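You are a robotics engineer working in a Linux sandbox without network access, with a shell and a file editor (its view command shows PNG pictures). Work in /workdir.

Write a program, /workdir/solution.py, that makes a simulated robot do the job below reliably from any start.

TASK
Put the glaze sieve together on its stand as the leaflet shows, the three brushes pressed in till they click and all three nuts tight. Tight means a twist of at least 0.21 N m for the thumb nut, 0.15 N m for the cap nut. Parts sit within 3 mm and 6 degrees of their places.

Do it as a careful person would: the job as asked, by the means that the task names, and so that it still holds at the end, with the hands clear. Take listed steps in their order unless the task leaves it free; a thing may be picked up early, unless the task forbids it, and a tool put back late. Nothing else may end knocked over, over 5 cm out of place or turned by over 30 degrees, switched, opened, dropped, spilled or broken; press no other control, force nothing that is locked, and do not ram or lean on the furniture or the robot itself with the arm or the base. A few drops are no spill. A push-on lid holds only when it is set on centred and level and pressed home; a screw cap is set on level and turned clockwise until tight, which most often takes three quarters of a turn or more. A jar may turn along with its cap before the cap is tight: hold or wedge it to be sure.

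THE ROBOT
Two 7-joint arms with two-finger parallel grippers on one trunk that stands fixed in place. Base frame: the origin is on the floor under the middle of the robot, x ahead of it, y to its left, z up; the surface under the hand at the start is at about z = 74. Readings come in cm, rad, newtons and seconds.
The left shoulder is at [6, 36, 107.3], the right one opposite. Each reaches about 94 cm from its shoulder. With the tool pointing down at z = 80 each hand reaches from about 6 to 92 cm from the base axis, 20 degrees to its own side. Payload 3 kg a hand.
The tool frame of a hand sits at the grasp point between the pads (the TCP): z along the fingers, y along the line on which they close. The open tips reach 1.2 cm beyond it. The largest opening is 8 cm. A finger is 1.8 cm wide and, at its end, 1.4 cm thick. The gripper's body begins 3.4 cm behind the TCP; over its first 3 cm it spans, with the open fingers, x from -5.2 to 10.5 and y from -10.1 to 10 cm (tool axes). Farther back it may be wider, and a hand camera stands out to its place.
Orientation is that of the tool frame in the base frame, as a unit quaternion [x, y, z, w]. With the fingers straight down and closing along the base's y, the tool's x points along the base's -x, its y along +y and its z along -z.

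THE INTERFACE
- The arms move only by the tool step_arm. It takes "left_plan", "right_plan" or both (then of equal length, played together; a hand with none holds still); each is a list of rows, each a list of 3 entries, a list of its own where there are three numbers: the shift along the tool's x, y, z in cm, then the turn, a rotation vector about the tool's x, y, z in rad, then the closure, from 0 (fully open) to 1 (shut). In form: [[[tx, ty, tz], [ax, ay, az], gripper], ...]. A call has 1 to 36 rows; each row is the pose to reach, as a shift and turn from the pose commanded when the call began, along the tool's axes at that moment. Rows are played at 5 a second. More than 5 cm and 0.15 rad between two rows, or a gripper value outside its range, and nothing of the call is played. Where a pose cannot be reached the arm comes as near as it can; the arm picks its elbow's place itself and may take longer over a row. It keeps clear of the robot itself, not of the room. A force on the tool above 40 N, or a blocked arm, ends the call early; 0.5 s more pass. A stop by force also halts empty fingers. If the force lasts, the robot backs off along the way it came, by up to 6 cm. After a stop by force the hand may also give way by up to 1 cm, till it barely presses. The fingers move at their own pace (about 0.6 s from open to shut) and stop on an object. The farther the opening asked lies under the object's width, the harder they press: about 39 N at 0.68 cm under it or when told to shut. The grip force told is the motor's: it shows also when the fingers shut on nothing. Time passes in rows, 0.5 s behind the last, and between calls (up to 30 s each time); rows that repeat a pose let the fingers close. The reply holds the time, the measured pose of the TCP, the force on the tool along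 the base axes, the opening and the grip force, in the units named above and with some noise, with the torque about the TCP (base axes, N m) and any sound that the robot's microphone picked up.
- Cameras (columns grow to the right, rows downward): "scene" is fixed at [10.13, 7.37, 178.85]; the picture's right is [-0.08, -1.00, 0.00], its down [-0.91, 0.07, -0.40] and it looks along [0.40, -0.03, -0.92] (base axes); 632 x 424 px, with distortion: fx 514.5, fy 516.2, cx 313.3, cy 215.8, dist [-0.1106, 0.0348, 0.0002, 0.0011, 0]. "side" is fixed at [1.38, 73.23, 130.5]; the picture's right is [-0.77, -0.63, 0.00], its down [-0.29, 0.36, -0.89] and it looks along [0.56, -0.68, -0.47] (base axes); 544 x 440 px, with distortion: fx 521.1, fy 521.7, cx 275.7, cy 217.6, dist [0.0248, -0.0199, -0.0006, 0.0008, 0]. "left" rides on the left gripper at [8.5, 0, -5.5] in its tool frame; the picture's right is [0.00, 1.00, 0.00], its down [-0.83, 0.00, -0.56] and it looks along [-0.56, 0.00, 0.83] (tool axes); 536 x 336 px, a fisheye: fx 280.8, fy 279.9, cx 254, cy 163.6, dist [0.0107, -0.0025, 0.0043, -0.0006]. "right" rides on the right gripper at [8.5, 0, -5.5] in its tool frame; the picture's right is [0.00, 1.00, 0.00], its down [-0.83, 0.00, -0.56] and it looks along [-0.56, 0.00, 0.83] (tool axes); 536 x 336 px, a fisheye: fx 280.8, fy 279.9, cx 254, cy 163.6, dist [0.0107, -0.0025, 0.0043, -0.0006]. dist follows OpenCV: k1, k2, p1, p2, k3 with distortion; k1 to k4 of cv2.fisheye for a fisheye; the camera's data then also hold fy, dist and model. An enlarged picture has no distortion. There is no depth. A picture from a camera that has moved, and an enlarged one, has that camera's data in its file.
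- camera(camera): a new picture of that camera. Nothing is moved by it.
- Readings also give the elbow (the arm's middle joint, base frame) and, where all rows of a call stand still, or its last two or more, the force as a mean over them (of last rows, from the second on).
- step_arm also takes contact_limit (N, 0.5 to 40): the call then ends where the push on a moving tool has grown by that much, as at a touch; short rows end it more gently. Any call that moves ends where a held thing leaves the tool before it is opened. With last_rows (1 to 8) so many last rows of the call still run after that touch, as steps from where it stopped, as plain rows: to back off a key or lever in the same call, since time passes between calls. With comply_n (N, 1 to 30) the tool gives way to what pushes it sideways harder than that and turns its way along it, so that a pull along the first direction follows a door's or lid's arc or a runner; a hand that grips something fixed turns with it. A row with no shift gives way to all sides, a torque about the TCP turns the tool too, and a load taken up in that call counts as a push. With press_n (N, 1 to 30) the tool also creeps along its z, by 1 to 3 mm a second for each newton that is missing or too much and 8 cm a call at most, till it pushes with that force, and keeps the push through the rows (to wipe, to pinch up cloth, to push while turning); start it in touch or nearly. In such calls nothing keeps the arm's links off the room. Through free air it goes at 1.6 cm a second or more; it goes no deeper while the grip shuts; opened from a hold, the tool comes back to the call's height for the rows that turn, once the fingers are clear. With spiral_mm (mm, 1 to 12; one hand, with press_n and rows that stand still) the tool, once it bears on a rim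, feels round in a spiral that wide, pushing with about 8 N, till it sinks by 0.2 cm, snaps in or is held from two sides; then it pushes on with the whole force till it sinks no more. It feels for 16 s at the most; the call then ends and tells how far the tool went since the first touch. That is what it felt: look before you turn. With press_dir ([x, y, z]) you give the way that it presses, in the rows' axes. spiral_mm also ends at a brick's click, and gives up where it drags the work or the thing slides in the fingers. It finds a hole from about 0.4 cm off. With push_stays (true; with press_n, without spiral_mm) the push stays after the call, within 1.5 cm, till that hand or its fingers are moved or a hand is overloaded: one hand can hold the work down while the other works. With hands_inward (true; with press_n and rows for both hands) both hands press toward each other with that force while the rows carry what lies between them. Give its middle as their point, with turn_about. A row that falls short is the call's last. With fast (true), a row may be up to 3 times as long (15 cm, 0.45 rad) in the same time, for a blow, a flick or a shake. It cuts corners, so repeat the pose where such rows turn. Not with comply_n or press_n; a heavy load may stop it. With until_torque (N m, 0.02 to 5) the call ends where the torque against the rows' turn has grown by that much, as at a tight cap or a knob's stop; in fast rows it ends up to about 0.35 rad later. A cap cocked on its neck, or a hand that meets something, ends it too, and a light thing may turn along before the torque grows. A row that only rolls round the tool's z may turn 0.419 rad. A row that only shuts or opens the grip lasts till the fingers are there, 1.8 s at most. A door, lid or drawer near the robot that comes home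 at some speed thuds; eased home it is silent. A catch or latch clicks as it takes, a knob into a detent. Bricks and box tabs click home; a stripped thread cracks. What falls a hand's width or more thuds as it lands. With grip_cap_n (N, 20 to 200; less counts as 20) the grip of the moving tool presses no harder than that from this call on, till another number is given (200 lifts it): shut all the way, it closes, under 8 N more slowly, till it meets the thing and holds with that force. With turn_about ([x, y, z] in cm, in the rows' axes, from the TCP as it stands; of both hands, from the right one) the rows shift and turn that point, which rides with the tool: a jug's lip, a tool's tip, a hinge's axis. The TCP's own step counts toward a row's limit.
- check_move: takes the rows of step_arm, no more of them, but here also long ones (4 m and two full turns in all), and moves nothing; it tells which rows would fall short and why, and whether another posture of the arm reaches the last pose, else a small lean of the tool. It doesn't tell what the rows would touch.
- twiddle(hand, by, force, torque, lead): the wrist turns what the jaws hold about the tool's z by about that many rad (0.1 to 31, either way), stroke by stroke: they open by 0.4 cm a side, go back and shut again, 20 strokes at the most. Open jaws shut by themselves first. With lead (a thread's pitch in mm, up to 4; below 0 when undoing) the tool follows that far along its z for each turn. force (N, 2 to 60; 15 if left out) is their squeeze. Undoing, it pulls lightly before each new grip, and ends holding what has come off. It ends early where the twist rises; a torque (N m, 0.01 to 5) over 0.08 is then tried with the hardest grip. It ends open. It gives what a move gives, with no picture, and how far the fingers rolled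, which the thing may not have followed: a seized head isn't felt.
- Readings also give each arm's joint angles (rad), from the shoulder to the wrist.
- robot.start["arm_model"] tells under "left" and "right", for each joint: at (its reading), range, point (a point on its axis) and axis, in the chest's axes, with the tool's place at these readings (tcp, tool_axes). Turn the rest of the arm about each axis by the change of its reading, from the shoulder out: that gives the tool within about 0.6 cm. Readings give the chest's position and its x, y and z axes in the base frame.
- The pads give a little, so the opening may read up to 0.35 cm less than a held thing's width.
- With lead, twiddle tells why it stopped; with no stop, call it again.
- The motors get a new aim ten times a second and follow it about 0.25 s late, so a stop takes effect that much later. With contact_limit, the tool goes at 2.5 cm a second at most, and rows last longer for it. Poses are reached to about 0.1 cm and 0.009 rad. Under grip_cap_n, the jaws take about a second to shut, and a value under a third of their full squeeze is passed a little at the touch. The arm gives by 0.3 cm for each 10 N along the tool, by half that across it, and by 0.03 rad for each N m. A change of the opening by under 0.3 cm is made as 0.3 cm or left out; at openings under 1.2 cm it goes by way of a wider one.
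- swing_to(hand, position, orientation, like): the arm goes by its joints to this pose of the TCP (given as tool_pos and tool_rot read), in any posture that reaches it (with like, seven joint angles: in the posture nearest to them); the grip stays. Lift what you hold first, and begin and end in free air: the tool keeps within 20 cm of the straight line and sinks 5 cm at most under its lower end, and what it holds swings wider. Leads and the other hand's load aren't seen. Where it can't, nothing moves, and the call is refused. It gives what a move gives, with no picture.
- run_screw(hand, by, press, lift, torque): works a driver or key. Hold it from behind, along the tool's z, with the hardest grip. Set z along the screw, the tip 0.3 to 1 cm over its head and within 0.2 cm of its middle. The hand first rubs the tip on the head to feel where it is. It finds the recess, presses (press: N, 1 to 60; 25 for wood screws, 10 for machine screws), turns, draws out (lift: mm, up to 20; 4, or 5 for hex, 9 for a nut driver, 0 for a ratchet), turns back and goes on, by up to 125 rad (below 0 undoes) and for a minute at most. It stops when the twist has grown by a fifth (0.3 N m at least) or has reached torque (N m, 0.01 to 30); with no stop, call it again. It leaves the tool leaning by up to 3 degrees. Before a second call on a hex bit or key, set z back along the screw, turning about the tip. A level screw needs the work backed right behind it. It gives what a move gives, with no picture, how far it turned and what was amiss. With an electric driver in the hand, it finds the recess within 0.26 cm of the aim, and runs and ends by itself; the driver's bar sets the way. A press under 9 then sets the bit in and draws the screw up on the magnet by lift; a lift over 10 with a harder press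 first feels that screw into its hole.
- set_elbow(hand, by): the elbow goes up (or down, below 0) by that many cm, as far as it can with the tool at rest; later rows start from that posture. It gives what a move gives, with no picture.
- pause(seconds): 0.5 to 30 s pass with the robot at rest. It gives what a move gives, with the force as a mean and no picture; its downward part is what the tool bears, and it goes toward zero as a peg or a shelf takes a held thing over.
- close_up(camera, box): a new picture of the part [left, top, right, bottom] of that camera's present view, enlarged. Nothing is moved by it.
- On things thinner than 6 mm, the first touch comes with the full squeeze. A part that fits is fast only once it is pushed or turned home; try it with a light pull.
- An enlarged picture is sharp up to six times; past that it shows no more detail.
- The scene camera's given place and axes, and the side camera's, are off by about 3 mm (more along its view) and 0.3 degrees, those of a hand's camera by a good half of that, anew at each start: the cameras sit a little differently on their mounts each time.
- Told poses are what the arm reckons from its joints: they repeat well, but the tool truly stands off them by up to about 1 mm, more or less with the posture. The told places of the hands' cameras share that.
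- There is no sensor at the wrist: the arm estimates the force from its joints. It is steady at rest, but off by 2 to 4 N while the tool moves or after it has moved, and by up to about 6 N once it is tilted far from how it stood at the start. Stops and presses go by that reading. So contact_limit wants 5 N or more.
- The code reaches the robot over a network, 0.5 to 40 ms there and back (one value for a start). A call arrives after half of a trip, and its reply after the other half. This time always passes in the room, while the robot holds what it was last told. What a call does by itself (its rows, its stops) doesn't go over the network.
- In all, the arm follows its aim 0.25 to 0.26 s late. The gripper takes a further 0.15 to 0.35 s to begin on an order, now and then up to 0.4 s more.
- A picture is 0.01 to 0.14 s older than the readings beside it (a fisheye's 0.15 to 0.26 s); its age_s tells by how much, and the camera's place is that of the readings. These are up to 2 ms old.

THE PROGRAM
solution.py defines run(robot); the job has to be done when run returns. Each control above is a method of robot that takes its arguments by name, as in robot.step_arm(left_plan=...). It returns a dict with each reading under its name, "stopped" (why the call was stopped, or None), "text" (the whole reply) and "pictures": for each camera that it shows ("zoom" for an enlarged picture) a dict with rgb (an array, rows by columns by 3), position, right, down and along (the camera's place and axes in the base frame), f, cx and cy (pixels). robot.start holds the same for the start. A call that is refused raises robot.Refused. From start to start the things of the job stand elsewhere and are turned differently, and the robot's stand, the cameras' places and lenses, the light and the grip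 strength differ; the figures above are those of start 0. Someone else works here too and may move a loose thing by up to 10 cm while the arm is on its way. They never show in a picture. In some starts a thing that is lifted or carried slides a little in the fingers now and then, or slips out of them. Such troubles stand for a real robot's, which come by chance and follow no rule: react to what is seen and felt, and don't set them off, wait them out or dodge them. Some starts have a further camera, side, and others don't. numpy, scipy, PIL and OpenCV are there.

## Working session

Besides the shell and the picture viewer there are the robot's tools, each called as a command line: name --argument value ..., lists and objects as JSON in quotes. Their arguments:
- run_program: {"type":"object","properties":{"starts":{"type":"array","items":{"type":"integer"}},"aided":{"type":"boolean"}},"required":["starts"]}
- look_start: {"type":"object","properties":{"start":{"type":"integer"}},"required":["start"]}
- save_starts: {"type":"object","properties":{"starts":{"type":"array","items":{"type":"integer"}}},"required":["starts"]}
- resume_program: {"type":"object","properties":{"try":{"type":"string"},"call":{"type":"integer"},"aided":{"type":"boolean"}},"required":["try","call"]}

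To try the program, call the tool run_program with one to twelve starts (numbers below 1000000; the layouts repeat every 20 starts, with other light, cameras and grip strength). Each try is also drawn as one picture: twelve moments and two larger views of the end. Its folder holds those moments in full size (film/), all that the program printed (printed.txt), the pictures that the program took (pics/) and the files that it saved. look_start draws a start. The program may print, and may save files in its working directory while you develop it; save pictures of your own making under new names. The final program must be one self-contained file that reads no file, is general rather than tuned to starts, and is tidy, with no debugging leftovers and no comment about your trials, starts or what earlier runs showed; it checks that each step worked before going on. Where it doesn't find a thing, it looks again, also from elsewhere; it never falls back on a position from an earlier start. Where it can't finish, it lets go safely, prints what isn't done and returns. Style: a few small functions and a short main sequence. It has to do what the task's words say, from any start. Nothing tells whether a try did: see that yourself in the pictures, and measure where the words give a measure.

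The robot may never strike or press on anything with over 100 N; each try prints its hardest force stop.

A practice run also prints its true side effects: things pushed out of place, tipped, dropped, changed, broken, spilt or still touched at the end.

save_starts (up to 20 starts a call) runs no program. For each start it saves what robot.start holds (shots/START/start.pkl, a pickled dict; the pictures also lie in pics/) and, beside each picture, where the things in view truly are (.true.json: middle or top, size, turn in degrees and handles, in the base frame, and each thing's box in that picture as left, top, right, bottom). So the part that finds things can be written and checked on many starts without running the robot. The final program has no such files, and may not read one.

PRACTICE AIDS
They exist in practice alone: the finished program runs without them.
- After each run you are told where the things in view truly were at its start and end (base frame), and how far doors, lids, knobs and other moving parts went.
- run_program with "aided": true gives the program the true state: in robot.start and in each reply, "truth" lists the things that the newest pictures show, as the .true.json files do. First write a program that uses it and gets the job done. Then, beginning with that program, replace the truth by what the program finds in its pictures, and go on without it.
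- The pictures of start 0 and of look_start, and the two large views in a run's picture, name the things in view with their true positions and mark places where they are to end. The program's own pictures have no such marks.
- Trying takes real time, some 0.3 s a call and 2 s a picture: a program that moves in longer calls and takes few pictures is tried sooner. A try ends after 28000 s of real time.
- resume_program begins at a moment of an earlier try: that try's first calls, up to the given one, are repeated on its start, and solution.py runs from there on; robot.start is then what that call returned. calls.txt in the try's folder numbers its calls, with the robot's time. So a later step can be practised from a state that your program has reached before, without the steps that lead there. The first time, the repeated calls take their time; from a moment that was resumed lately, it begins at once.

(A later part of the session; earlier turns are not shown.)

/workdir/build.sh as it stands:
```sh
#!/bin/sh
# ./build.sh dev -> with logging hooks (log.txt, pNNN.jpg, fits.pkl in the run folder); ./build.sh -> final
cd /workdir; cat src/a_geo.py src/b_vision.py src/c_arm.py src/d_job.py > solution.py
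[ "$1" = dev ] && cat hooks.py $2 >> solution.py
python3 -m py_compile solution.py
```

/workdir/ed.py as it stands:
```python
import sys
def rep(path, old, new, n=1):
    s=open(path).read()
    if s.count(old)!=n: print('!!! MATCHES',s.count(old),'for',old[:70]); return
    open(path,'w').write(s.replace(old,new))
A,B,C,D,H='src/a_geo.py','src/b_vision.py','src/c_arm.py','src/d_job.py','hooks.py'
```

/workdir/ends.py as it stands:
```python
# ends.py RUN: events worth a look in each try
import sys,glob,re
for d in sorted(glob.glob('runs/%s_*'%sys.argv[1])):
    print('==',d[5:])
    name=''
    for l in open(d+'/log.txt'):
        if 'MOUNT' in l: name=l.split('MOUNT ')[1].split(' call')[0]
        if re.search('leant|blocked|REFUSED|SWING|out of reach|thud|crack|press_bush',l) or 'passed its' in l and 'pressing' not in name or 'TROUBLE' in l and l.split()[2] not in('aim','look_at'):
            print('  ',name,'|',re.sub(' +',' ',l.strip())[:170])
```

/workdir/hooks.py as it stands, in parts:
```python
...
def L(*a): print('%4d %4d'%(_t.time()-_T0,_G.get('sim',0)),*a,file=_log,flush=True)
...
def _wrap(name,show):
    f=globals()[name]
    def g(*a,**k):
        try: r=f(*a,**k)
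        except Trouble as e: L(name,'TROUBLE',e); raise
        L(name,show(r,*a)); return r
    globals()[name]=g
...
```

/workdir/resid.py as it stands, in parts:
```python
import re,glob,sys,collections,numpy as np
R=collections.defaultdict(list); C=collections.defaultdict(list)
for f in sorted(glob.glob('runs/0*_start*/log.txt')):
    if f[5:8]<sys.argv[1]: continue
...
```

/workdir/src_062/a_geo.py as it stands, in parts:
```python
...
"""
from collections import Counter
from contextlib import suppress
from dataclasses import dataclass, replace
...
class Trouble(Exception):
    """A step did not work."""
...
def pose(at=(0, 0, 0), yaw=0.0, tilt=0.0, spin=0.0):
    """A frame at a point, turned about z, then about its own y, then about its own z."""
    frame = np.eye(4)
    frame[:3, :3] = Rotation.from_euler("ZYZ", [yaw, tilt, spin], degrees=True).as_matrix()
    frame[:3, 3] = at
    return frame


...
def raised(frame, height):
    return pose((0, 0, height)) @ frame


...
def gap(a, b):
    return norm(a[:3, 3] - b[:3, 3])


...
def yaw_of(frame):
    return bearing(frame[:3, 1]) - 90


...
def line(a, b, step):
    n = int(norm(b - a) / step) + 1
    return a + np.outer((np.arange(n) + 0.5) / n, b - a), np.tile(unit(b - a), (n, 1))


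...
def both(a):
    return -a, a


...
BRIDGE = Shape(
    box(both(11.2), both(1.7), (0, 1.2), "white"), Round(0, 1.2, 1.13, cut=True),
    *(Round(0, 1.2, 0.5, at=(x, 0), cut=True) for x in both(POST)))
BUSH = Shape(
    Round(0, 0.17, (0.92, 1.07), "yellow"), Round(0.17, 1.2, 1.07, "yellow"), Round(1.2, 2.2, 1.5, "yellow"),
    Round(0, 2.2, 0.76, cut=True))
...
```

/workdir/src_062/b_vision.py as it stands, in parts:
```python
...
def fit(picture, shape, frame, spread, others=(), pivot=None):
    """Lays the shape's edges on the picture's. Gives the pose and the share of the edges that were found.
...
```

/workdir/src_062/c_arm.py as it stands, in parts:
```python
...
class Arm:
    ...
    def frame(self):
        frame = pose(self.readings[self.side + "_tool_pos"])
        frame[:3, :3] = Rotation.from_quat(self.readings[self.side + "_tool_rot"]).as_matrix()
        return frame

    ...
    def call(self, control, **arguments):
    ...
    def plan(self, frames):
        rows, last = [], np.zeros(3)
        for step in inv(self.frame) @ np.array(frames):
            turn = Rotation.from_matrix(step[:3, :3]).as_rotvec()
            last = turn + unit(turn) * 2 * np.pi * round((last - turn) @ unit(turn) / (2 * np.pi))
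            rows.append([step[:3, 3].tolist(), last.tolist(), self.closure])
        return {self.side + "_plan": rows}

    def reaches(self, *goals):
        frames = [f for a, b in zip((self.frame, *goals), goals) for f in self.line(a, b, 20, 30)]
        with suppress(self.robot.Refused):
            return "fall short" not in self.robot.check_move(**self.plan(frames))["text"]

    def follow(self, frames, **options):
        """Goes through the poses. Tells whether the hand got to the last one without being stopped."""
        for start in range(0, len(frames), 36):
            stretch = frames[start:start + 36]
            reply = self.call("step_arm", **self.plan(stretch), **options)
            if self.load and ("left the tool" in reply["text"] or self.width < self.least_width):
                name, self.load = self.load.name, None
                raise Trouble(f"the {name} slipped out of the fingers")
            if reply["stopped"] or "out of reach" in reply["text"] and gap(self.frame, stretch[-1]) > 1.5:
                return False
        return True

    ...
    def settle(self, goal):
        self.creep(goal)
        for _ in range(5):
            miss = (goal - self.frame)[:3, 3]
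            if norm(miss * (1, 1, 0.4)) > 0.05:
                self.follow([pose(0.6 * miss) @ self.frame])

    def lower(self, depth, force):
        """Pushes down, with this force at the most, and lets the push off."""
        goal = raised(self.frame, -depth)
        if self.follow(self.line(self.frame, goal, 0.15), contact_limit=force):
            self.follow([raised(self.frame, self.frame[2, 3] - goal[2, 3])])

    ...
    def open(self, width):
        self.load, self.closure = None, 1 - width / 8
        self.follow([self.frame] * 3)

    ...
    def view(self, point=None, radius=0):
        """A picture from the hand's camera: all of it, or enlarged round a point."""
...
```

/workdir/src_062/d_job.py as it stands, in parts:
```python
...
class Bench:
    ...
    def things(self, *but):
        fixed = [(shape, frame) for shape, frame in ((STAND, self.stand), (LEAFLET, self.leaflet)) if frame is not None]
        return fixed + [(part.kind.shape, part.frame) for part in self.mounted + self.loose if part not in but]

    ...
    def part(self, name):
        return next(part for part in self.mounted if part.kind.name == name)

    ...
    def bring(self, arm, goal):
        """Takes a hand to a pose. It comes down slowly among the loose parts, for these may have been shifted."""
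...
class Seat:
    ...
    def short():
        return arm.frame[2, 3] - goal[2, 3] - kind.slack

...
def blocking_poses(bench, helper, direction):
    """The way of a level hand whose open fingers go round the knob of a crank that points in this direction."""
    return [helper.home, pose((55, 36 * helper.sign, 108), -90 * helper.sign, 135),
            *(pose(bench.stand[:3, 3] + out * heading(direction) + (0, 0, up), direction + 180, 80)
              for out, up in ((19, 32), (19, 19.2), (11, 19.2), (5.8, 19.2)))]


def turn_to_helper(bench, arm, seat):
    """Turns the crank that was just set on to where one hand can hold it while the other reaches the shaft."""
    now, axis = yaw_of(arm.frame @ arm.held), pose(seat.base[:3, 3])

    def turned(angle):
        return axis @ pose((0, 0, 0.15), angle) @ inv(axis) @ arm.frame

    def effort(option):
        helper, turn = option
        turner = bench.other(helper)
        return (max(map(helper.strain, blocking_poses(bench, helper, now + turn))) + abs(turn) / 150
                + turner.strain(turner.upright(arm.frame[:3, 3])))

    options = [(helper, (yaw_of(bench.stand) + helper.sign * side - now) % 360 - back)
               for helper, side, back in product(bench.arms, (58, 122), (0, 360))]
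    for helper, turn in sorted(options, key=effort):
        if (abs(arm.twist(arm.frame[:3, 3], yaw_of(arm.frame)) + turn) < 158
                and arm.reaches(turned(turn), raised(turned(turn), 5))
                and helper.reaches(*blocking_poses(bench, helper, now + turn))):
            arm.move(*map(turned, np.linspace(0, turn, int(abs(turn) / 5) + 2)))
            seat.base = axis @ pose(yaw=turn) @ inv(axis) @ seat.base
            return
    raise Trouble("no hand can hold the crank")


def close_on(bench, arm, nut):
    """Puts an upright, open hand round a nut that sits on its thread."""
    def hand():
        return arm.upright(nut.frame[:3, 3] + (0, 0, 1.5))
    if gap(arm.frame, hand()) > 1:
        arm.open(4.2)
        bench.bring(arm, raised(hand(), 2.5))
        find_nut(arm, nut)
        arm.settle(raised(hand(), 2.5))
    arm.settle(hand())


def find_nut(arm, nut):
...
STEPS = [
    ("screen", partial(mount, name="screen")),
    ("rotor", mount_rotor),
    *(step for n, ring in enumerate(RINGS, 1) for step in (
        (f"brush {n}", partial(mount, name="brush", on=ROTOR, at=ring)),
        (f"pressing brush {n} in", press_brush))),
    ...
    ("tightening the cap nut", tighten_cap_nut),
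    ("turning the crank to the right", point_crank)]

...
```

```bash
cd /workdir && cat > e3.py <<'EOF'
from ed import *
rep(A, '''from collections import Counter
''', '''import re
from collections import Counter
''')
rep(C, '''        """Goes through the poses. Tells whether the hand got to the last one without being stopped."""
        for start in range(0, len(frames), 36):
            stretch = frames[start:start + 36]
            reply = self.call("step_arm", **self.plan(stretch), **options)
''', '''        """Goes through the poses, also past those that are just out of reach. Tells whether it got to the last one."""
        while frames:
            reply = self.call("step_arm", **self.plan(frames[:36]), **options)
''')
rep(C, '''            if reply["stopped"] or "out of reach" in reply["text"] and gap(self.frame, stretch[-1]) > 1.5:
                return False
''', '''            short = re.search(r"out of reach.*?row (\\d+)", reply["text"])
            played = int(short[1]) if short else 36
            if reply["stopped"] or short and gap(self.frame, frames[:played][-1]) > 1.5:
                return False
            frames = frames[played:]
''')
rep(D, '''    for helper, turn in sorted(options, key=effort):
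''', '''    for leeway, (helper, turn) in product((both(8), [0]), sorted(options, key=effort)):
''')
rep(D, '''                and helper.reaches(*blocking_poses(bench, helper, now + turn))):
''', '''                and all(helper.reaches(*blocking_poses(bench, helper, now + turn + off)) for off in leeway)):
''')
rep(D, '''def close_on(bench, arm, nut):
''', '''def close_on(bench, arm, nut, look=True):
''')
rep(D, '''        find_nut(arm, nut)
        arm.settle(raised(hand(), 2.5))
''', '''        if look:
            find_nut(arm, nut)
        arm.settle(raised(hand(), 2.5))
''')
rep(D, '''            return
        close_on(bench, arm, nut)
        arm.call("twiddle", hand=arm.side, by=float(np.radians(turn if 6 < turn < 60 else (turn - 25) % 360)), force=15)
    raise Trouble("the crank does not point to the right")
''', '''            return
        close_on(bench, arm, nut, look=False)
        stroke = turn if 6 < turn < 60 else (turn - 25) % 360
        arm.call("twiddle", hand=arm.side, by=float(np.radians(stroke)), force=15)
    raise Trouble("the crank does not point to the right")


def bush_has_risen(bench, arm):
    """Looks across the bridge whether there is a gap under the bush's flange."""
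    bush, bridge = bench.part("bush"), bench.part("bridge")
    pivot = bench.stand @ pose((0, 0, bush.kind.seat))
    arm.open(7)
    bench.bring(arm, pivot @ pose((-5, 0, 5), 0, 180))
    picture = arm.view(bush.middle, 4)
    seat, _ = fit(picture, BRIDGE, bridge.frame, (0.15, 0, 0, 0, 0, 0.3), [*bench.things(bridge), arm.body], pivot)
    seen, share = fit(picture, BUSH, seat, (0.03, 0.15, 0.2, 0, 0, 0), [*bench.things(bush), arm.body], pivot)
    return share > 0.5 and (seen - seat)[2, 3] > 0.22


def check_bush(bench):
    """Turning the shaft can draw the bush up. Then the fingers go astride the crank, take the flange and push it back."""
    bush, crank, arm = bench.part("bush"), bench.part("crank"), bench.arms[1]
    if bush_has_risen(bench, arm):
        arm.open(4.2)
        bench.bring(arm, pose(bush.frame[:3, 3] + (0, 0, 2.9), yaw_of(crank.frame) + 180, 180))
        arm.open(0)
        arm.lower(0.5, 12)
        arm.open(4.2)
        if bush_has_risen(bench, arm):
            raise Trouble("the bush stands too high")
''')
rep(D, '''    ("turning the crank to the right", point_crank)]''', '''    ("turning the crank to the right", point_crank),
    ("checking that the bush is still home", check_bush)]''')
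EOF
PYTHONPATH=. python3 e3.py && cat > ex/bushup.py <<'EOF'
def _bz(bench,tag):
    T=bench.robot.camera(camera='right')['truth']+bench.robot.camera(camera='left')['truth']
    L('BUSHZ',tag,*{'%s %s y%d'%(t['name'][-5:],t['centre'][2],t['yaw']) for t in T if t['name'] in('brass bush','sieve crank')})
_call=Arm.call
def _c(s,control,**k):
    r=_call(s,control,**k)
    if control=='twiddle' and len(_G['bench'].mounted)==12: _bz(_G['bench'],'twiddle%.1f'%k['by'])
    return r
Arm.call=_c
_wrap('bush_has_risen',lambda r,*a:r)
def lift_bush(bench):
    bush, crank, arm = bench.part("bush"), bench.part("crank"), bench.arms[1]
    arm.open(4.2)
    bench.bring(arm, pose(bush.frame[:3, 3] + (0, 0, 2.6), yaw_of(crank.frame) + 180, 180))
    arm.open(0); arm.follow(arm.line(arm.frame,raised(arm.frame,.42),.15))
    arm.follow([pose((0,.12,0))@arm.frame]); _bz(bench,'held up'); arm.open(4.2); _bz(bench,'let go')
    if not bush_has_risen(bench,arm):
        f=globals()['bush_has_risen']; c=[True]
        globals()['bush_has_risen']=lambda *a: c.pop() if c else f(*a)
STEPS+=[('lift',lift_bush),('again',lambda b:check_bush(b)),('end',lambda b:_bz(b,'end'))]
EOF
./build.sh dev ex/bushup.py
```

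```text
(no output)
```

run_program --starts '[1207,1224,717,1210,1206,1202,27,1105]' --aided true

```text
start 1207: the program ran to its end; ended at 1768 s after 745 calls; force stops 0; side effects: none; picture: runs/063_start1207/film.png
truly, at the start (base frame, cm): mesh screen middle [38.6, 37.7, 75.8], turned 13.0 degrees; brush rotor middle [43.6, -11.4, 78.9], turned -125.0 degrees; sieve hopper middle [56.8, 35.4, 77.0], turned -95.0 degrees; sieve bridge middle [53.6, -14.3, 74.6], turned -96.0 degrees; brass bush middle [39.2, -25.9, 75.1], turned -158.0 degrees; sieve crank middle [68.8, -19.2, 76.3], turned -177.0 degrees; sieve brush middle [30.6, -25.4, 75.7], turned 155.0 degrees; sieve brush middle [42.1, 2.2, 75.7], turned 151.0 degrees; sieve brush middle [69.0, -11.9, 75.7], turned -54.0 degrees; thumb nut middle [61.5, -2.0, 74.7], turned 43.0 degrees; thumb nut middle [60.5, 5.2, 74.7], turned 128.0 degrees; cap nut middle [65.1, 22.6, 74.9], turned -103.0 degrees; leaflet middle [78.1, 14.9, 87.3], turned -90.0 degrees; catch bowl middle [50.7, 12.3, 76.3], turned -1.0 degrees
truly, at the end (base frame, cm): mesh screen middle [50.7, 12.3, 82.2], turned -7.0 degrees; brush rotor middle [51.5, 12.4, 87.1], turned -94.0 degrees; sieve hopper middle [50.6, 12.3, 84.0], turned -74.0 degrees; sieve bridge middle [50.6, 12.4, 87.6], turned -91.0 degrees; brass bush middle [50.6, 12.5, 88.2], turned -105.0 degrees; sieve crank middle [50.7, 10.0, 92.0], turned -88.0 degrees; sieve brush middle [54.0, 12.1, 82.7], turned 31.0 degrees; sieve brush middle [49.2, 15.3, 82.6], turned 30.0 degrees; sieve brush middle [48.9, 9.6, 82.7], turned 4.0 degrees; thumb nut middle [50.8, 22.0, 89.0], turned -22.0 degrees; thumb nut middle [50.5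, 2.6, 89.0], turned -143.0 degrees; cap nut middle [50.6, 12.5, 91.7], turned 78.0 degrees
The sieve is together.
real 1702 s

start 1224: the program ran to its end; ended at 1638 s after 753 calls; force stops 1, the hardest at 40 N; side effects: none; picture: runs/063_start1224/film.png
truly, at the start (base frame, cm): mesh screen middle [63.2, 14.9, 75.8], turned 180.0 degrees; brush rotor middle [61.3, -38.4, 78.9], turned -45.0 degrees; sieve hopper middle [79.4, 4.9, 77.0], turned -104.0 degrees; sieve bridge middle [73.9, -40.4, 74.6], turned -87.0 degrees; brass bush middle [45.7, -51.1, 75.1], turned 153.0 degrees; sieve crank middle [46.7, -5.9, 76.3], turned -96.0 degrees; sieve brush middle [45.2, -22.5, 75.7], turned 6.0 degrees; sieve brush middle [53.1, -21.2, 75.7], turned 98.0 degrees; sieve brush middle [79.1, -23.8, 75.7], turned 178.0 degrees; thumb nut middle [74.0, -22.1, 74.7], turned -140.0 degrees; thumb nut middle [81.6, -8.1, 74.7], turned -87.0 degrees; cap nut middle [49.0, 12.1, 74.9], turned -9.0 degrees; catch bowl middle [63.8, -13.4, 76.3], turned -12.0 degrees
truly, at the end (base frame, cm): mesh screen middle [63.8, -13.4, 82.2], turned -174.0 degrees; brush rotor middle [64.6, -13.6, 87.1], turned -104.0 degrees; sieve hopper middle [63.8, -13.4, 84.0], turned -85.0 degrees; sieve bridge middle [63.7, -13.4, 87.6], turned -102.0 degrees; brass bush middle [63.8, -13.4, 88.1], turned -147.0 degrees; sieve crank middle [63.4, -15.8, 91.9], turned -99.0 degrees; sieve brush middle [62.9, -10.2, 82.6], turned 53.0 degrees; sieve brush middle [67.0, -14.1, 82.6], turned 86.0 degrees; sieve brush middle [61.5, -15.7, 82.6], turned 73.0 degrees; thumb nut middle [61.7, -22.9, 89.0], turned 162.0 degrees; thumb nut middle [65.9,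 -3.9, 89.0], turned -163.0 degrees; cap nut middle [63.8, -13.4, 91.7], turned -138.0 degrees
The sieve is together.
real 1498 s

start 717: the program ran to its end; ended at 1617 s after 738 calls; force stops 1, the hardest at 41 N; side effects: none; picture: runs/063_start717/film.png
truly, at the start (base frame, cm): mesh screen middle [47.1, 36.3, 75.8], turned -146.0 degrees; brush rotor middle [60.0, -21.3, 78.9], turned -82.0 degrees; sieve hopper middle [68.0, 32.5, 77.0], turned -64.0 degrees; sieve bridge middle [76.5, -12.4, 74.6], turned -87.0 degrees; brass bush middle [48.1, -13.3, 75.1], turned 168.0 degrees; sieve crank middle [73.9, 15.2, 76.3], turned 68.0 degrees; sieve brush middle [72.9, 2.8, 75.7], turned -67.0 degrees; sieve brush middle [43.9, 12.0, 75.7], turned 98.0 degrees; sieve brush middle [71.1, -11.8, 75.7], turned 149.0 degrees; thumb nut middle [49.5, 3.8, 74.7], turned 76.0 degrees; thumb nut middle [54.2, -12.8, 74.7], turned 169.0 degrees; cap nut middle [55.0, -5.6, 74.9], turned 163.0 degrees; catch bowl middle [62.9, 13.0, 76.3], turned 3.0 degrees
truly, at the end (base frame, cm): mesh screen middle [62.9, 13.0, 82.2], turned -161.0 degrees; brush rotor middle [63.7, 13.0, 87.1], turned -91.0 degrees; sieve hopper middle [62.9, 13.0, 84.0], turned -69.0 degrees; sieve bridge middle [63.0, 12.9, 87.6], turned -87.0 degrees; brass bush middle [62.9, 13.0, 88.1], turned -132.0 degrees; sieve crank middle [63.1, 10.5, 91.9], turned -86.0 degrees; sieve brush middle [66.2, 12.9, 82.6], turned -29.0 degrees; sieve brush middle [61.3, 15.9, 82.6], turned -91.0 degrees; sieve brush middle [61.2, 10.1, 82.6], turned 158.0 degrees; thumb nut middle [62.4, 22.7, 89.0], turned -23.0 degrees; thumb nut middle [63.4, 3.3, 89.0], turned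 161.0 degrees; cap nut middle [62.9, 13.0, 91.7], turned 15.0 degrees
Mishap: the brush is not where it was.
The sieve is together.
real 1554 s

start 1210: the program ran to its end; ended at 1566 s after 746 calls; force stops 0; side effects: none; picture: runs/063_start1210/film.png
truly, at the start (base frame, cm): mesh screen middle [49.1, 31.5, 75.8], turned -13.0 degrees; brush rotor middle [39.4, -20.0, 78.9], turned 61.0 degrees; sieve hopper middle [67.1, 18.9, 77.0], turned -16.0 degrees; sieve bridge middle [61.4, -20.9, 74.6], turned -180.0 degrees; brass bush middle [47.3, -26.6, 75.1], turned 155.0 degrees; sieve crank middle [72.9, -38.3, 76.3], turned -152.0 degrees; sieve brush middle [48.7, -32.1, 75.7], turned -120.0 degrees; sieve brush middle [72.4, -1.8, 75.7], turned -143.0 degrees; sieve brush middle [62.8, -38.3, 75.7], turned 79.0 degrees; thumb nut middle [44.0, 8.4, 74.7], turned 161.0 degrees; thumb nut middle [43.2, 1.0, 74.7], turned 123.0 degrees; cap nut middle [68.8, 4.2, 74.9], turned -27.0 degrees; catch bowl middle [57.4, -2.3, 76.3], turned -11.0 degrees; leaflet middle [90.6, -2.0, 87.3], turned -99.0 degrees
truly, at the end (base frame, cm): mesh screen middle [57.4, -2.3, 82.2], turned -33.0 degrees; brush rotor middle [58.2, -2.4, 87.1], turned -103.0 degrees; sieve hopper middle [57.4, -2.3, 84.0], turned -4.0 degrees; sieve bridge middle [57.4, -2.3, 87.6], turned 79.0 degrees; brass bush middle [57.3, -2.2, 88.2], turned 174.0 degrees; sieve crank middle [57.0, -4.7, 91.9], turned -98.0 degrees; sieve brush middle [60.6, -3.0, 82.6], turned 168.0 degrees; sieve brush middle [55.1, -4.7, 82.6], turned 147.0 degrees; sieve brush middle [56.4, 0.9, 82.6], turned 142.0 degrees; thumb nut middle [59.1, 7.2, 89.0], turned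 115.0 degrees; thumb nut middle [55.6, -11.9, 89.0], turned 57.0 degrees; cap nut middle [57.4, -2.3, 91.7], turned 107.0 degrees
Mishap: the rotor slipped out of the fingers.
The sieve is together.
real 1522 s

start 1206: the program ran to its end; ended at 1577 s after 730 calls; force stops 0; side effects: none; picture: runs/063_start1206/film.png
truly, at the start (base frame, cm): mesh screen middle [53.6, 22.3, 75.8], turned 107.0 degrees; brush rotor middle [45.3, -23.6, 78.9], turned 113.0 degrees; sieve hopper middle [86.7, 28.8, 77.0], turned 65.0 degrees; sieve bridge middle [64.4, -22.8, 74.6], turned -29.0 degrees; brass bush middle [71.0, -36.6, 75.1], turned 55.0 degrees; sieve crank middle [53.1, 5.7, 76.3], turned -177.0 degrees; sieve brush middle [76.4, 8.5, 75.7], turned -4.0 degrees; sieve brush middle [53.8, -3.5, 75.7], turned -127.0 degrees; sieve brush middle [75.8, -5.6, 75.7], turned 41.0 degrees; thumb nut middle [56.2, -12.1, 74.7], turned 48.0 degrees; thumb nut middle [71.0, 29.9, 74.7], turned -104.0 degrees; cap nut middle [76.1, 13.3, 74.9], turned -59.0 degrees; catch bowl middle [65.3, 4.1, 76.3], turned -7.0 degrees; leaflet middle [95.7, -8.6, 87.3], turned -92.0 degrees
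truly, at the end (base frame, cm): mesh screen middle [65.4, 4.2, 82.2], turned 101.0 degrees; brush rotor middle [66.2, 4.1, 87.1], turned -99.0 degrees; sieve hopper middle [65.3, 4.2, 84.0], turned 70.0 degrees; sieve bridge middle [65.4, 4.2, 87.6], turned 83.0 degrees; brass bush middle [65.3, 4.2, 88.2], turned 79.0 degrees; sieve crank middle [65.2, 1.7, 91.9], turned -94.0 degrees; sieve brush middle [64.2, 7.3, 82.6], turned 110.0 degrees; sieve brush middle [68.6, 3.7, 82.7], turned -5.0 degrees; sieve brush middle [63.3, 1.6, 82.6], turned 134.0 degrees; thumb nut middle [64.0, -5.5, 89.0], turned 35.0 degrees; thumb nut middle [66.5, 13.7, 89.0], turned -127.0 degrees; cap nut middle [65.3, 4.2, 91.7], turned -50.0 degrees
The sieve is together.
real 1506 s

start 1202: the program ran to its end; ended at 1521 s after 667 calls; force stops 0; side effects: none; picture: runs/063_start1202/film.png
truly, at the start (base frame, cm): mesh screen middle [39.9, 26.7, 75.8], turned -170.0 degrees; brush rotor middle [43.0, -15.5, 78.9], turned -30.0 degrees; sieve hopper middle [60.2, 35.0, 77.0], turned -56.0 degrees; sieve bridge middle [70.0, -24.0, 74.6], turned -88.0 degrees; brass bush middle [58.6, -13.0, 75.1], turned -155.0 degrees; sieve crank middle [51.3, -35.2, 76.3], turned 98.0 degrees; sieve brush middle [81.4, -28.4, 75.7], turned -111.0 degrees; sieve brush middle [75.6, -15.1, 75.7], turned 36.0 degrees; sieve brush middle [79.8, -22.2, 75.7], turned -157.0 degrees; thumb nut middle [72.9, 1.0, 74.7], turned -166.0 degrees; thumb nut middle [62.9, -20.4, 74.7], turned -136.0 degrees; cap nut middle [45.3, 5.1, 74.9], turned 92.0 degrees; catch bowl middle [57.5, 2.6, 76.3], turned 2.0 degrees
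truly, at the end (base frame, cm): mesh screen middle [57.5, 2.6, 82.2], turned -171.0 degrees; brush rotor middle [58.4, 2.6, 87.1], turned -91.0 degrees; sieve hopper middle [57.5, 2.6, 84.0], turned -91.0 degrees; sieve bridge middle [57.5, 2.6, 87.6], turned -87.0 degrees; brass bush middle [57.5, 2.6, 88.1], turned -141.0 degrees; sieve crank middle [57.7, 0.2, 91.9], turned -86.0 degrees; sieve brush middle [55.8, -0.2, 82.6], turned -21.0 degrees; sieve brush middle [60.8, 2.6, 82.6], turned -144.0 degrees; sieve brush middle [55.9, 5.5, 82.6], turned 103.0 degrees; thumb nut middle [57.2, 12.3, 89.0], turned -25.0 degrees; thumb nut middle [57.9, -7.1, 89.0], turned -132.0 degrees; cap nut middle [57.5, 2.7, 91.7], turned -127.0 degrees
The sieve is together.
real 1451 s

start 27: the program ran to its end; ended at 1562 s after 708 calls; force stops 0; side effects: none; picture: runs/063_start27/film.png
truly, at the start (base frame, cm): mesh screen middle [38.6, 37.7, 75.8], turned 13.0 degrees; brush rotor middle [43.6, -11.4, 78.9], turned -125.0 degrees; sieve hopper middle [56.8, 35.4, 77.0], turned -95.0 degrees; sieve bridge middle [53.6, -14.3, 74.6], turned -96.0 degrees; brass bush middle [39.2, -25.9, 75.1], turned -158.0 degrees; sieve crank middle [68.8, -19.2, 76.3], turned -177.0 degrees; sieve brush middle [30.6, -25.4, 75.7], turned 155.0 degrees; sieve brush middle [42.1, 2.2, 75.7], turned 151.0 degrees; sieve brush middle [69.0, -11.9, 75.7], turned -54.0 degrees; thumb nut middle [61.5, -2.0, 74.7], turned 43.0 degrees; thumb nut middle [60.5, 5.2, 74.7], turned 128.0 degrees; cap nut middle [65.1, 22.6, 74.9], turned -103.0 degrees; catch bowl middle [50.7, 12.3, 76.3], turned -1.0 degrees; leaflet middle [78.1, 14.9, 87.3], turned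 -90.0 degrees
truly, at the end (base frame, cm): mesh screen middle [50.7, 12.3, 82.2], turned -8.0 degrees; brush rotor middle [51.5, 12.3, 87.1], turned -92.0 degrees; sieve hopper middle [50.7, 12.3, 84.0], turned -103.0 degrees; sieve bridge middle [50.6, 12.3, 87.6], turned -91.0 degrees; brass bush middle [50.6, 12.4, 88.1], turned -135.0 degrees; sieve crank middle [50.8, 9.9, 91.9], turned -87.0 degrees; sieve brush middle [54.0, 12.2, 82.6], turned 100.0 degrees; sieve brush middle [49.1, 15.3, 82.6], turned 31.0 degrees; sieve brush middle [48.9, 9.6, 82.6], turned 14.0 degrees; thumb nut middle [50.5, 2.6, 89.0], turned -16.0 degrees; thumb nut middle [50.8, 22.0, 89.0], turned -109.0 degrees; cap nut middle [50.7, 12.4, 91.7], turned 142.0 degrees
The sieve is together.
real 1437 s

start 1105: the program ran to its end; ended at 1571 s after 707 calls; force stops 0; side effects: none; picture: runs/063_start1105/film.png
truly, at the start (base frame, cm): mesh screen middle [51.7, 46.2, 75.8], turned -114.0 degrees; brush rotor middle [55.0, -12.0, 78.9], turned -59.0 degrees; sieve hopper middle [72.7, 34.9, 77.0], turned 111.0 degrees; sieve bridge middle [70.8, -29.8, 74.6], turned 143.0 degrees; brass bush middle [54.2, -22.2, 75.1], turned 115.0 degrees; sieve crank middle [78.2, 10.4, 76.3], turned 97.0 degrees; sieve brush middle [58.6, -2.2, 75.7], turned -8.0 degrees; sieve brush middle [48.2, 8.5, 75.7], turned -162.0 degrees; sieve brush middle [76.4, 1.7, 75.7], turned 42.0 degrees; thumb nut middle [53.6, 24.4, 74.7], turned -163.0 degrees; thumb nut middle [48.0, 25.4, 74.7], turned 31.0 degrees; cap nut middle [82.3, -8.3, 74.9], turned -55.0 degrees; catch bowl middle [66.7, 12.1, 76.3], turned 2.0 degrees
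truly, at the end (base frame, cm): mesh screen middle [66.9, 12.1, 82.2], turned -141.0 degrees; brush rotor middle [67.7, 12.1, 87.1], turned -90.0 degrees; sieve hopper middle [66.8, 12.1, 84.0], turned 137.0 degrees; sieve bridge middle [66.8, 12.1, 87.6], turned -88.0 degrees; brass bush middle [66.9, 12.1, 88.2], turned 98.0 degrees; sieve crank middle [67.1, 9.6, 91.9], turned -85.0 degrees; sieve brush middle [70.2, 12.1, 82.6], turned -31.0 degrees; sieve brush middle [65.2, 14.9, 82.6], turned 40.0 degrees; sieve brush middle [65.2, 9.2, 82.6], turned 121.0 degrees; thumb nut middle [66.4, 21.8, 89.0], turned -173.0 degrees; thumb nut middle [67.1, 2.4, 89.0], turned 19.0 degrees; cap nut middle [66.9, 12.1, 91.7], turned -92.0 degrees
The sieve is together.
real 1527 s
```

```bash
cd /workdir && for d in runs/063_*; do echo "== $d"; awk '/MOUNT tightening the cap/{on=1} on' $d/log.txt | grep -E "BUSHZ|fit bush_has|bush_has_risen (T|F)|step_arm" | sed -E 's/.*BUSHZ (.*)/\1/; s/.*fit bush_has_risen p[0-9]+ (B[A-Z]+ [0-9.]+) .* d (.*)/\1\2/; s/.*bush_has_risen //; s/.*step_arm.*(\[[-0-9., ]+\]) F.*/STOP\1/; s/crank 91.[0-9] / c/; s/ bush (8[0-9.]+) y-?[0-9]+/\1/; s/twiddle/t/; s/  */ /g' | tr '\n' '|'; echo; done; python3 ends.py 063 | cut -c1-150
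```

```text
== runs/063_start1105
t15.0 88.2 cy-125|t15.0 88.2 cy-124|t15.0 88.2 cy-122|t5.2 88.2 cy-60|t0.4 88.2 cy-85|BRIDGE 0.81[0.06 0. 0. ] ERR [0.01 0.02 0. ] y-88 t0|BUSH 0.79[ 0.01 -0.03 0.04] ERR [-0.08 -0.01 -0.06] y98 t1|False|held up 88.2 cy-85|let go 88.2 cy-85|BRIDGE 0.79[0.04 0. 0. ] ERR [-0.01 0.02 0. ] y-88 t0|BUSH 0.78[ 0.01 -0.03 0.04] ERR [-0.1 -0. -0.06] y98 t0|False|BRIDGE 0.77[0.02 0. 0. ] ERR [-0.02 0.02 0. ] y-88 t0|BUSH 0.80[ 0.01 -0.01 0.01] ERR [-0.11 0.01 -0.09] y98 t0|False|end 88.2 cy-85|
== runs/063_start1202
t15.0 cy115 88.1|t15.0 cy122 88.1|t15.0 88.1 cy120|t3.1 88.1 cy-60|t0.4 88.1 cy-86|BRIDGE 0.86[0. 0. 0.] ERR [ 0.1 -0.09 0. ] y-87 t0|BUSH 0.87[-0.01 0.09 0.01] ERR [ 0.09 -0. 0.01] y-142 t0|False|held up cy-86 88.5|let go cy-86 88.1|BRIDGE 0.89[0.01 0. 0. ] ERR [ 0.11 -0.09 0. ] y-87 t0|BUSH 0.85[-0.01 0.15 0.03] ERR [-0. 0.06 0.03] y-141 t0|False|BRIDGE 0.91[0.04 0. 0. ] ERR [ 0.14 -0.09 0. ] y-87 t0|BUSH 0.83[-0.02 0.13 0.01] ERR [0.12 0.04 0.01] y-141 t0|False|end cy-86 88.1|
== runs/063_start1206
t15.0 88.2 cy-134|t15.0 cy-134 88.2|t15.0 88.2 cy-132|t5.2 cy-70 88.2|t0.4 88.2 cy-94|BRIDGE 0.74[ 0.17 -0.02 0. ] ERR [ 0. -0.16 0. ] y83 t0|BUSH 0.81[0.02 0.12 0.03] ERR [ 0.02 -0.04 -0.07] y79 t0|False|held up 88.2 cy-94|let go 88.2 cy-94|BRIDGE 0.73[ 0.18 -0.02 0. ] ERR [ 0.01 -0.16 0. ] y83 t0|BUSH 0.79[0.02 0.16 0.01] ERR [ 0.03 0.01 -0.09] y79 t0|False|BRIDGE 0.75[ 0.15 -0.02 0. ] ERR [-0.02 -0.15 0. ] y83 t0|BUSH 0.80[ 0.01 0.16 -0.02] ERR [ 0.1 0.01 -0.12] y79 t0|False|end 88.2 cy-94|
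== runs/063_start1207
t15.0 cy-131 88.1|t15.0 88.2 cy-131|t15.0 88.2 cy-131|t5.1 88.2 crank 92.0 y-62|t0.5 crank 92.0 y-88 88.2|BRIDGE 0.76[-0.08 0. 0. ] ERR [-0.06 -0. 0. ] y-91 t0|BUSH 0.75[0.01 0.04 0.01] ERR [-0.05 -0.06 -0.09] y-107 t2|False|held up 88.2 crank 92.0 y-88|let go crank 92.0 y-88 88.3|BRIDGE 0.76[-0.06 0. 0. ] ERR [-0.04 -0. 0. ] y-91 t0|BUSH 0.72[0.01 0.05 0.09] ERR [-0.03 -0.05 -0.11] y-106 t2|False|BRIDGE 0.77[-0.04 0. 0. ] ERR [-0.02 -0. 0. ] y-91 t0|BUSH 0.72[0.01 0.05 0.08] ERR [-0.01 -0.06 -0.02] y-105 t2|False|end crank 92.0 y-88 88.2|
== runs/063_start1210
t15.0 cy103 88.1|t15.0 88.1 cy104|t15.0 88.2 cy106|t3.1 88.2 cy-72|t0.4 88.2 cy-98|BRIDGE 0.81[ 0.03 -0.01 0. ] ERR [-0.12 0.01 0. ] y79 t0|BUSH 0.80[0.02 0.09 0. ] ERR [-0.1 0.1 -0.1] y175 t0|False|held up cy-98 88.2|let go 88.2 cy-98|BRIDGE 0.81[ 0.01 -0. 0. ] ERR [-0.14 0.02 0. ] y79 t0|BUSH 0.80[0.02 0.1 0.02] ERR [-0.12 0.12 -0.08] y175 t0|False|BRIDGE 0.78[ 0.03 -0.01 0. ] ERR [-0.12 0.01 0. ] y79 t0|BUSH 0.75[ 0.01 0.1 -0.03] ERR [-0.01 0.01 -0.13] y174 t1|False|end cy-98 88.2|
== runs/063_start1224
t15.0 88.1 cy-137|t15.0 88.1 cy-136|t15.0 88.1 cy-134|t5.3 88.1 cy-75|t0.4 cy-100 88.1|BRIDGE 0.81[-0.05 0.01 0. ] ERR [ 0.01 -0. 0. ] y-102 t0|BUSH 0.83[ 0.01 -0.01 0.03] ERR [-0.08 -0.01 0.03] y-148 t0|False|held up cy-99 88.5|let go cy-99 88.1|BRIDGE 0.77[-0.08 0.02 0. ] ERR [-0.03 0.01 0. ] y-102 t0|BUSH 0.80[ 0.02 0.06 -0.04] ERR [-0.01 0.06 -0.04] y-147 t0|False|BRIDGE 0.80[-0.07 0.02 0. ] ERR [-0.02 0. 0. ] y-102 t0|BUSH 0.82[ 0.02 0.04 -0.01] ERR [-0.1 0.05 -0.01] y-147 t0|False|end cy-99 88.1|
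== runs/063_start27
t15.0 cy-133 88.1|t15.0 88.1 cy-134|t15.0 88.1 cy-131|t5.1 88.1 cy-64|t0.4 88.1 cy-89|BRIDGE 0.83[ 0.04 -0. 0. ] ERR [-0. 0.05 0. ] y-91 t0|BUSH 0.83[ 0.01 -0.12 0.04] ERR [-0.09 0.03 0.04] y-136 t0|False|held up 88.5 cy-88|let go 88.1 cy-88|BRIDGE 0.81[ 0.03 -0. 0. ] ERR [-0.02 0.05 0. ] y-91 t0|BUSH 0.82[ 0.01 -0.01 0.02] ERR [-0.11 -0.06 0.02] y-136 t0|False|BRIDGE 0.79[ 0.03 -0. 0. ] ERR [-0.01 0.05 0. ] y-91 t0|BUSH 0.85[0. 0.02 0. ] ERR [-0.01 -0.03 0. ] y-135 t0|False|end cy-87 88.1|
== runs/063_start717
t15.0 cy-126 88.1|t15.0 88.1 cy-125|t15.0 cy-124 88.1|t5.2 cy-60 88.1|t0.4 cy-86 88.1|BRIDGE 0.75[0.07 0. 0. ] ERR [-0.04 0.08 0. ] y-87 t0|BUSH 0.80[-0. -0.15 -0.07] ERR [ 0.06 0.03 -0.07] y-132 t0|False|held up 88.5 cy-86|let go cy-86 88.1|BRIDGE 0.73[0.1 0.01 0. ] ERR [-0.01 0.09 0. ] y-87 t0|BUSH 0.79[-0. -0.04 -0.05] ERR [ 0.08 -0.05 -0.05] y-132 t0|False|BRIDGE 0.73[0.07 0. 0. ] ERR [-0.04 0.09 0. ] y-87 t0|BUSH 0.79[-0.01 -0.03 -0.05] ERR [ 0.06 -0.05 -0.05] y-132 t0|False|end cy-86 88.1|
== 063_start1105
== 063_start1202
== 063_start1206
== 063_start1207
== 063_start1210
   rotor | 242 190 set_in TROUBLE the rotor slipped out of the fingers
== 063_start1224
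   bridge | 483 527 step_arm 344 right {} [73.98, -40.57, 76.4] F [-0.2, 0.3, -0.7] w 3.2 ['stopped in row 1 (right hand): the force on the tool passe
== 063_start27
== 063_start717
   brush 3 | 377 342 pick_up TROUBLE the brush is not where it was
```

```bash
cd /workdir && cat > e4.py <<'EOF'
from ed import *
rep(D, '''(seen - seat)[2, 3] > 0.22''', '''(seen - seat)[2, 3] > 0.18''')
rep(D, '''arm.lower(0.5, 12)''', '''arm.lower(1.1, 26)''')
EOF
PYTHONPATH=. python3 e4.py && ./build.sh dev && awk 'length>122{print FILENAME": "FNR}' src/*.py
```

```text
src/a_geo.py: 272
src/b_vision.py: 177
src/b_vision.py: 186
src/d_job.py: 110
src/d_job.py: 448
```

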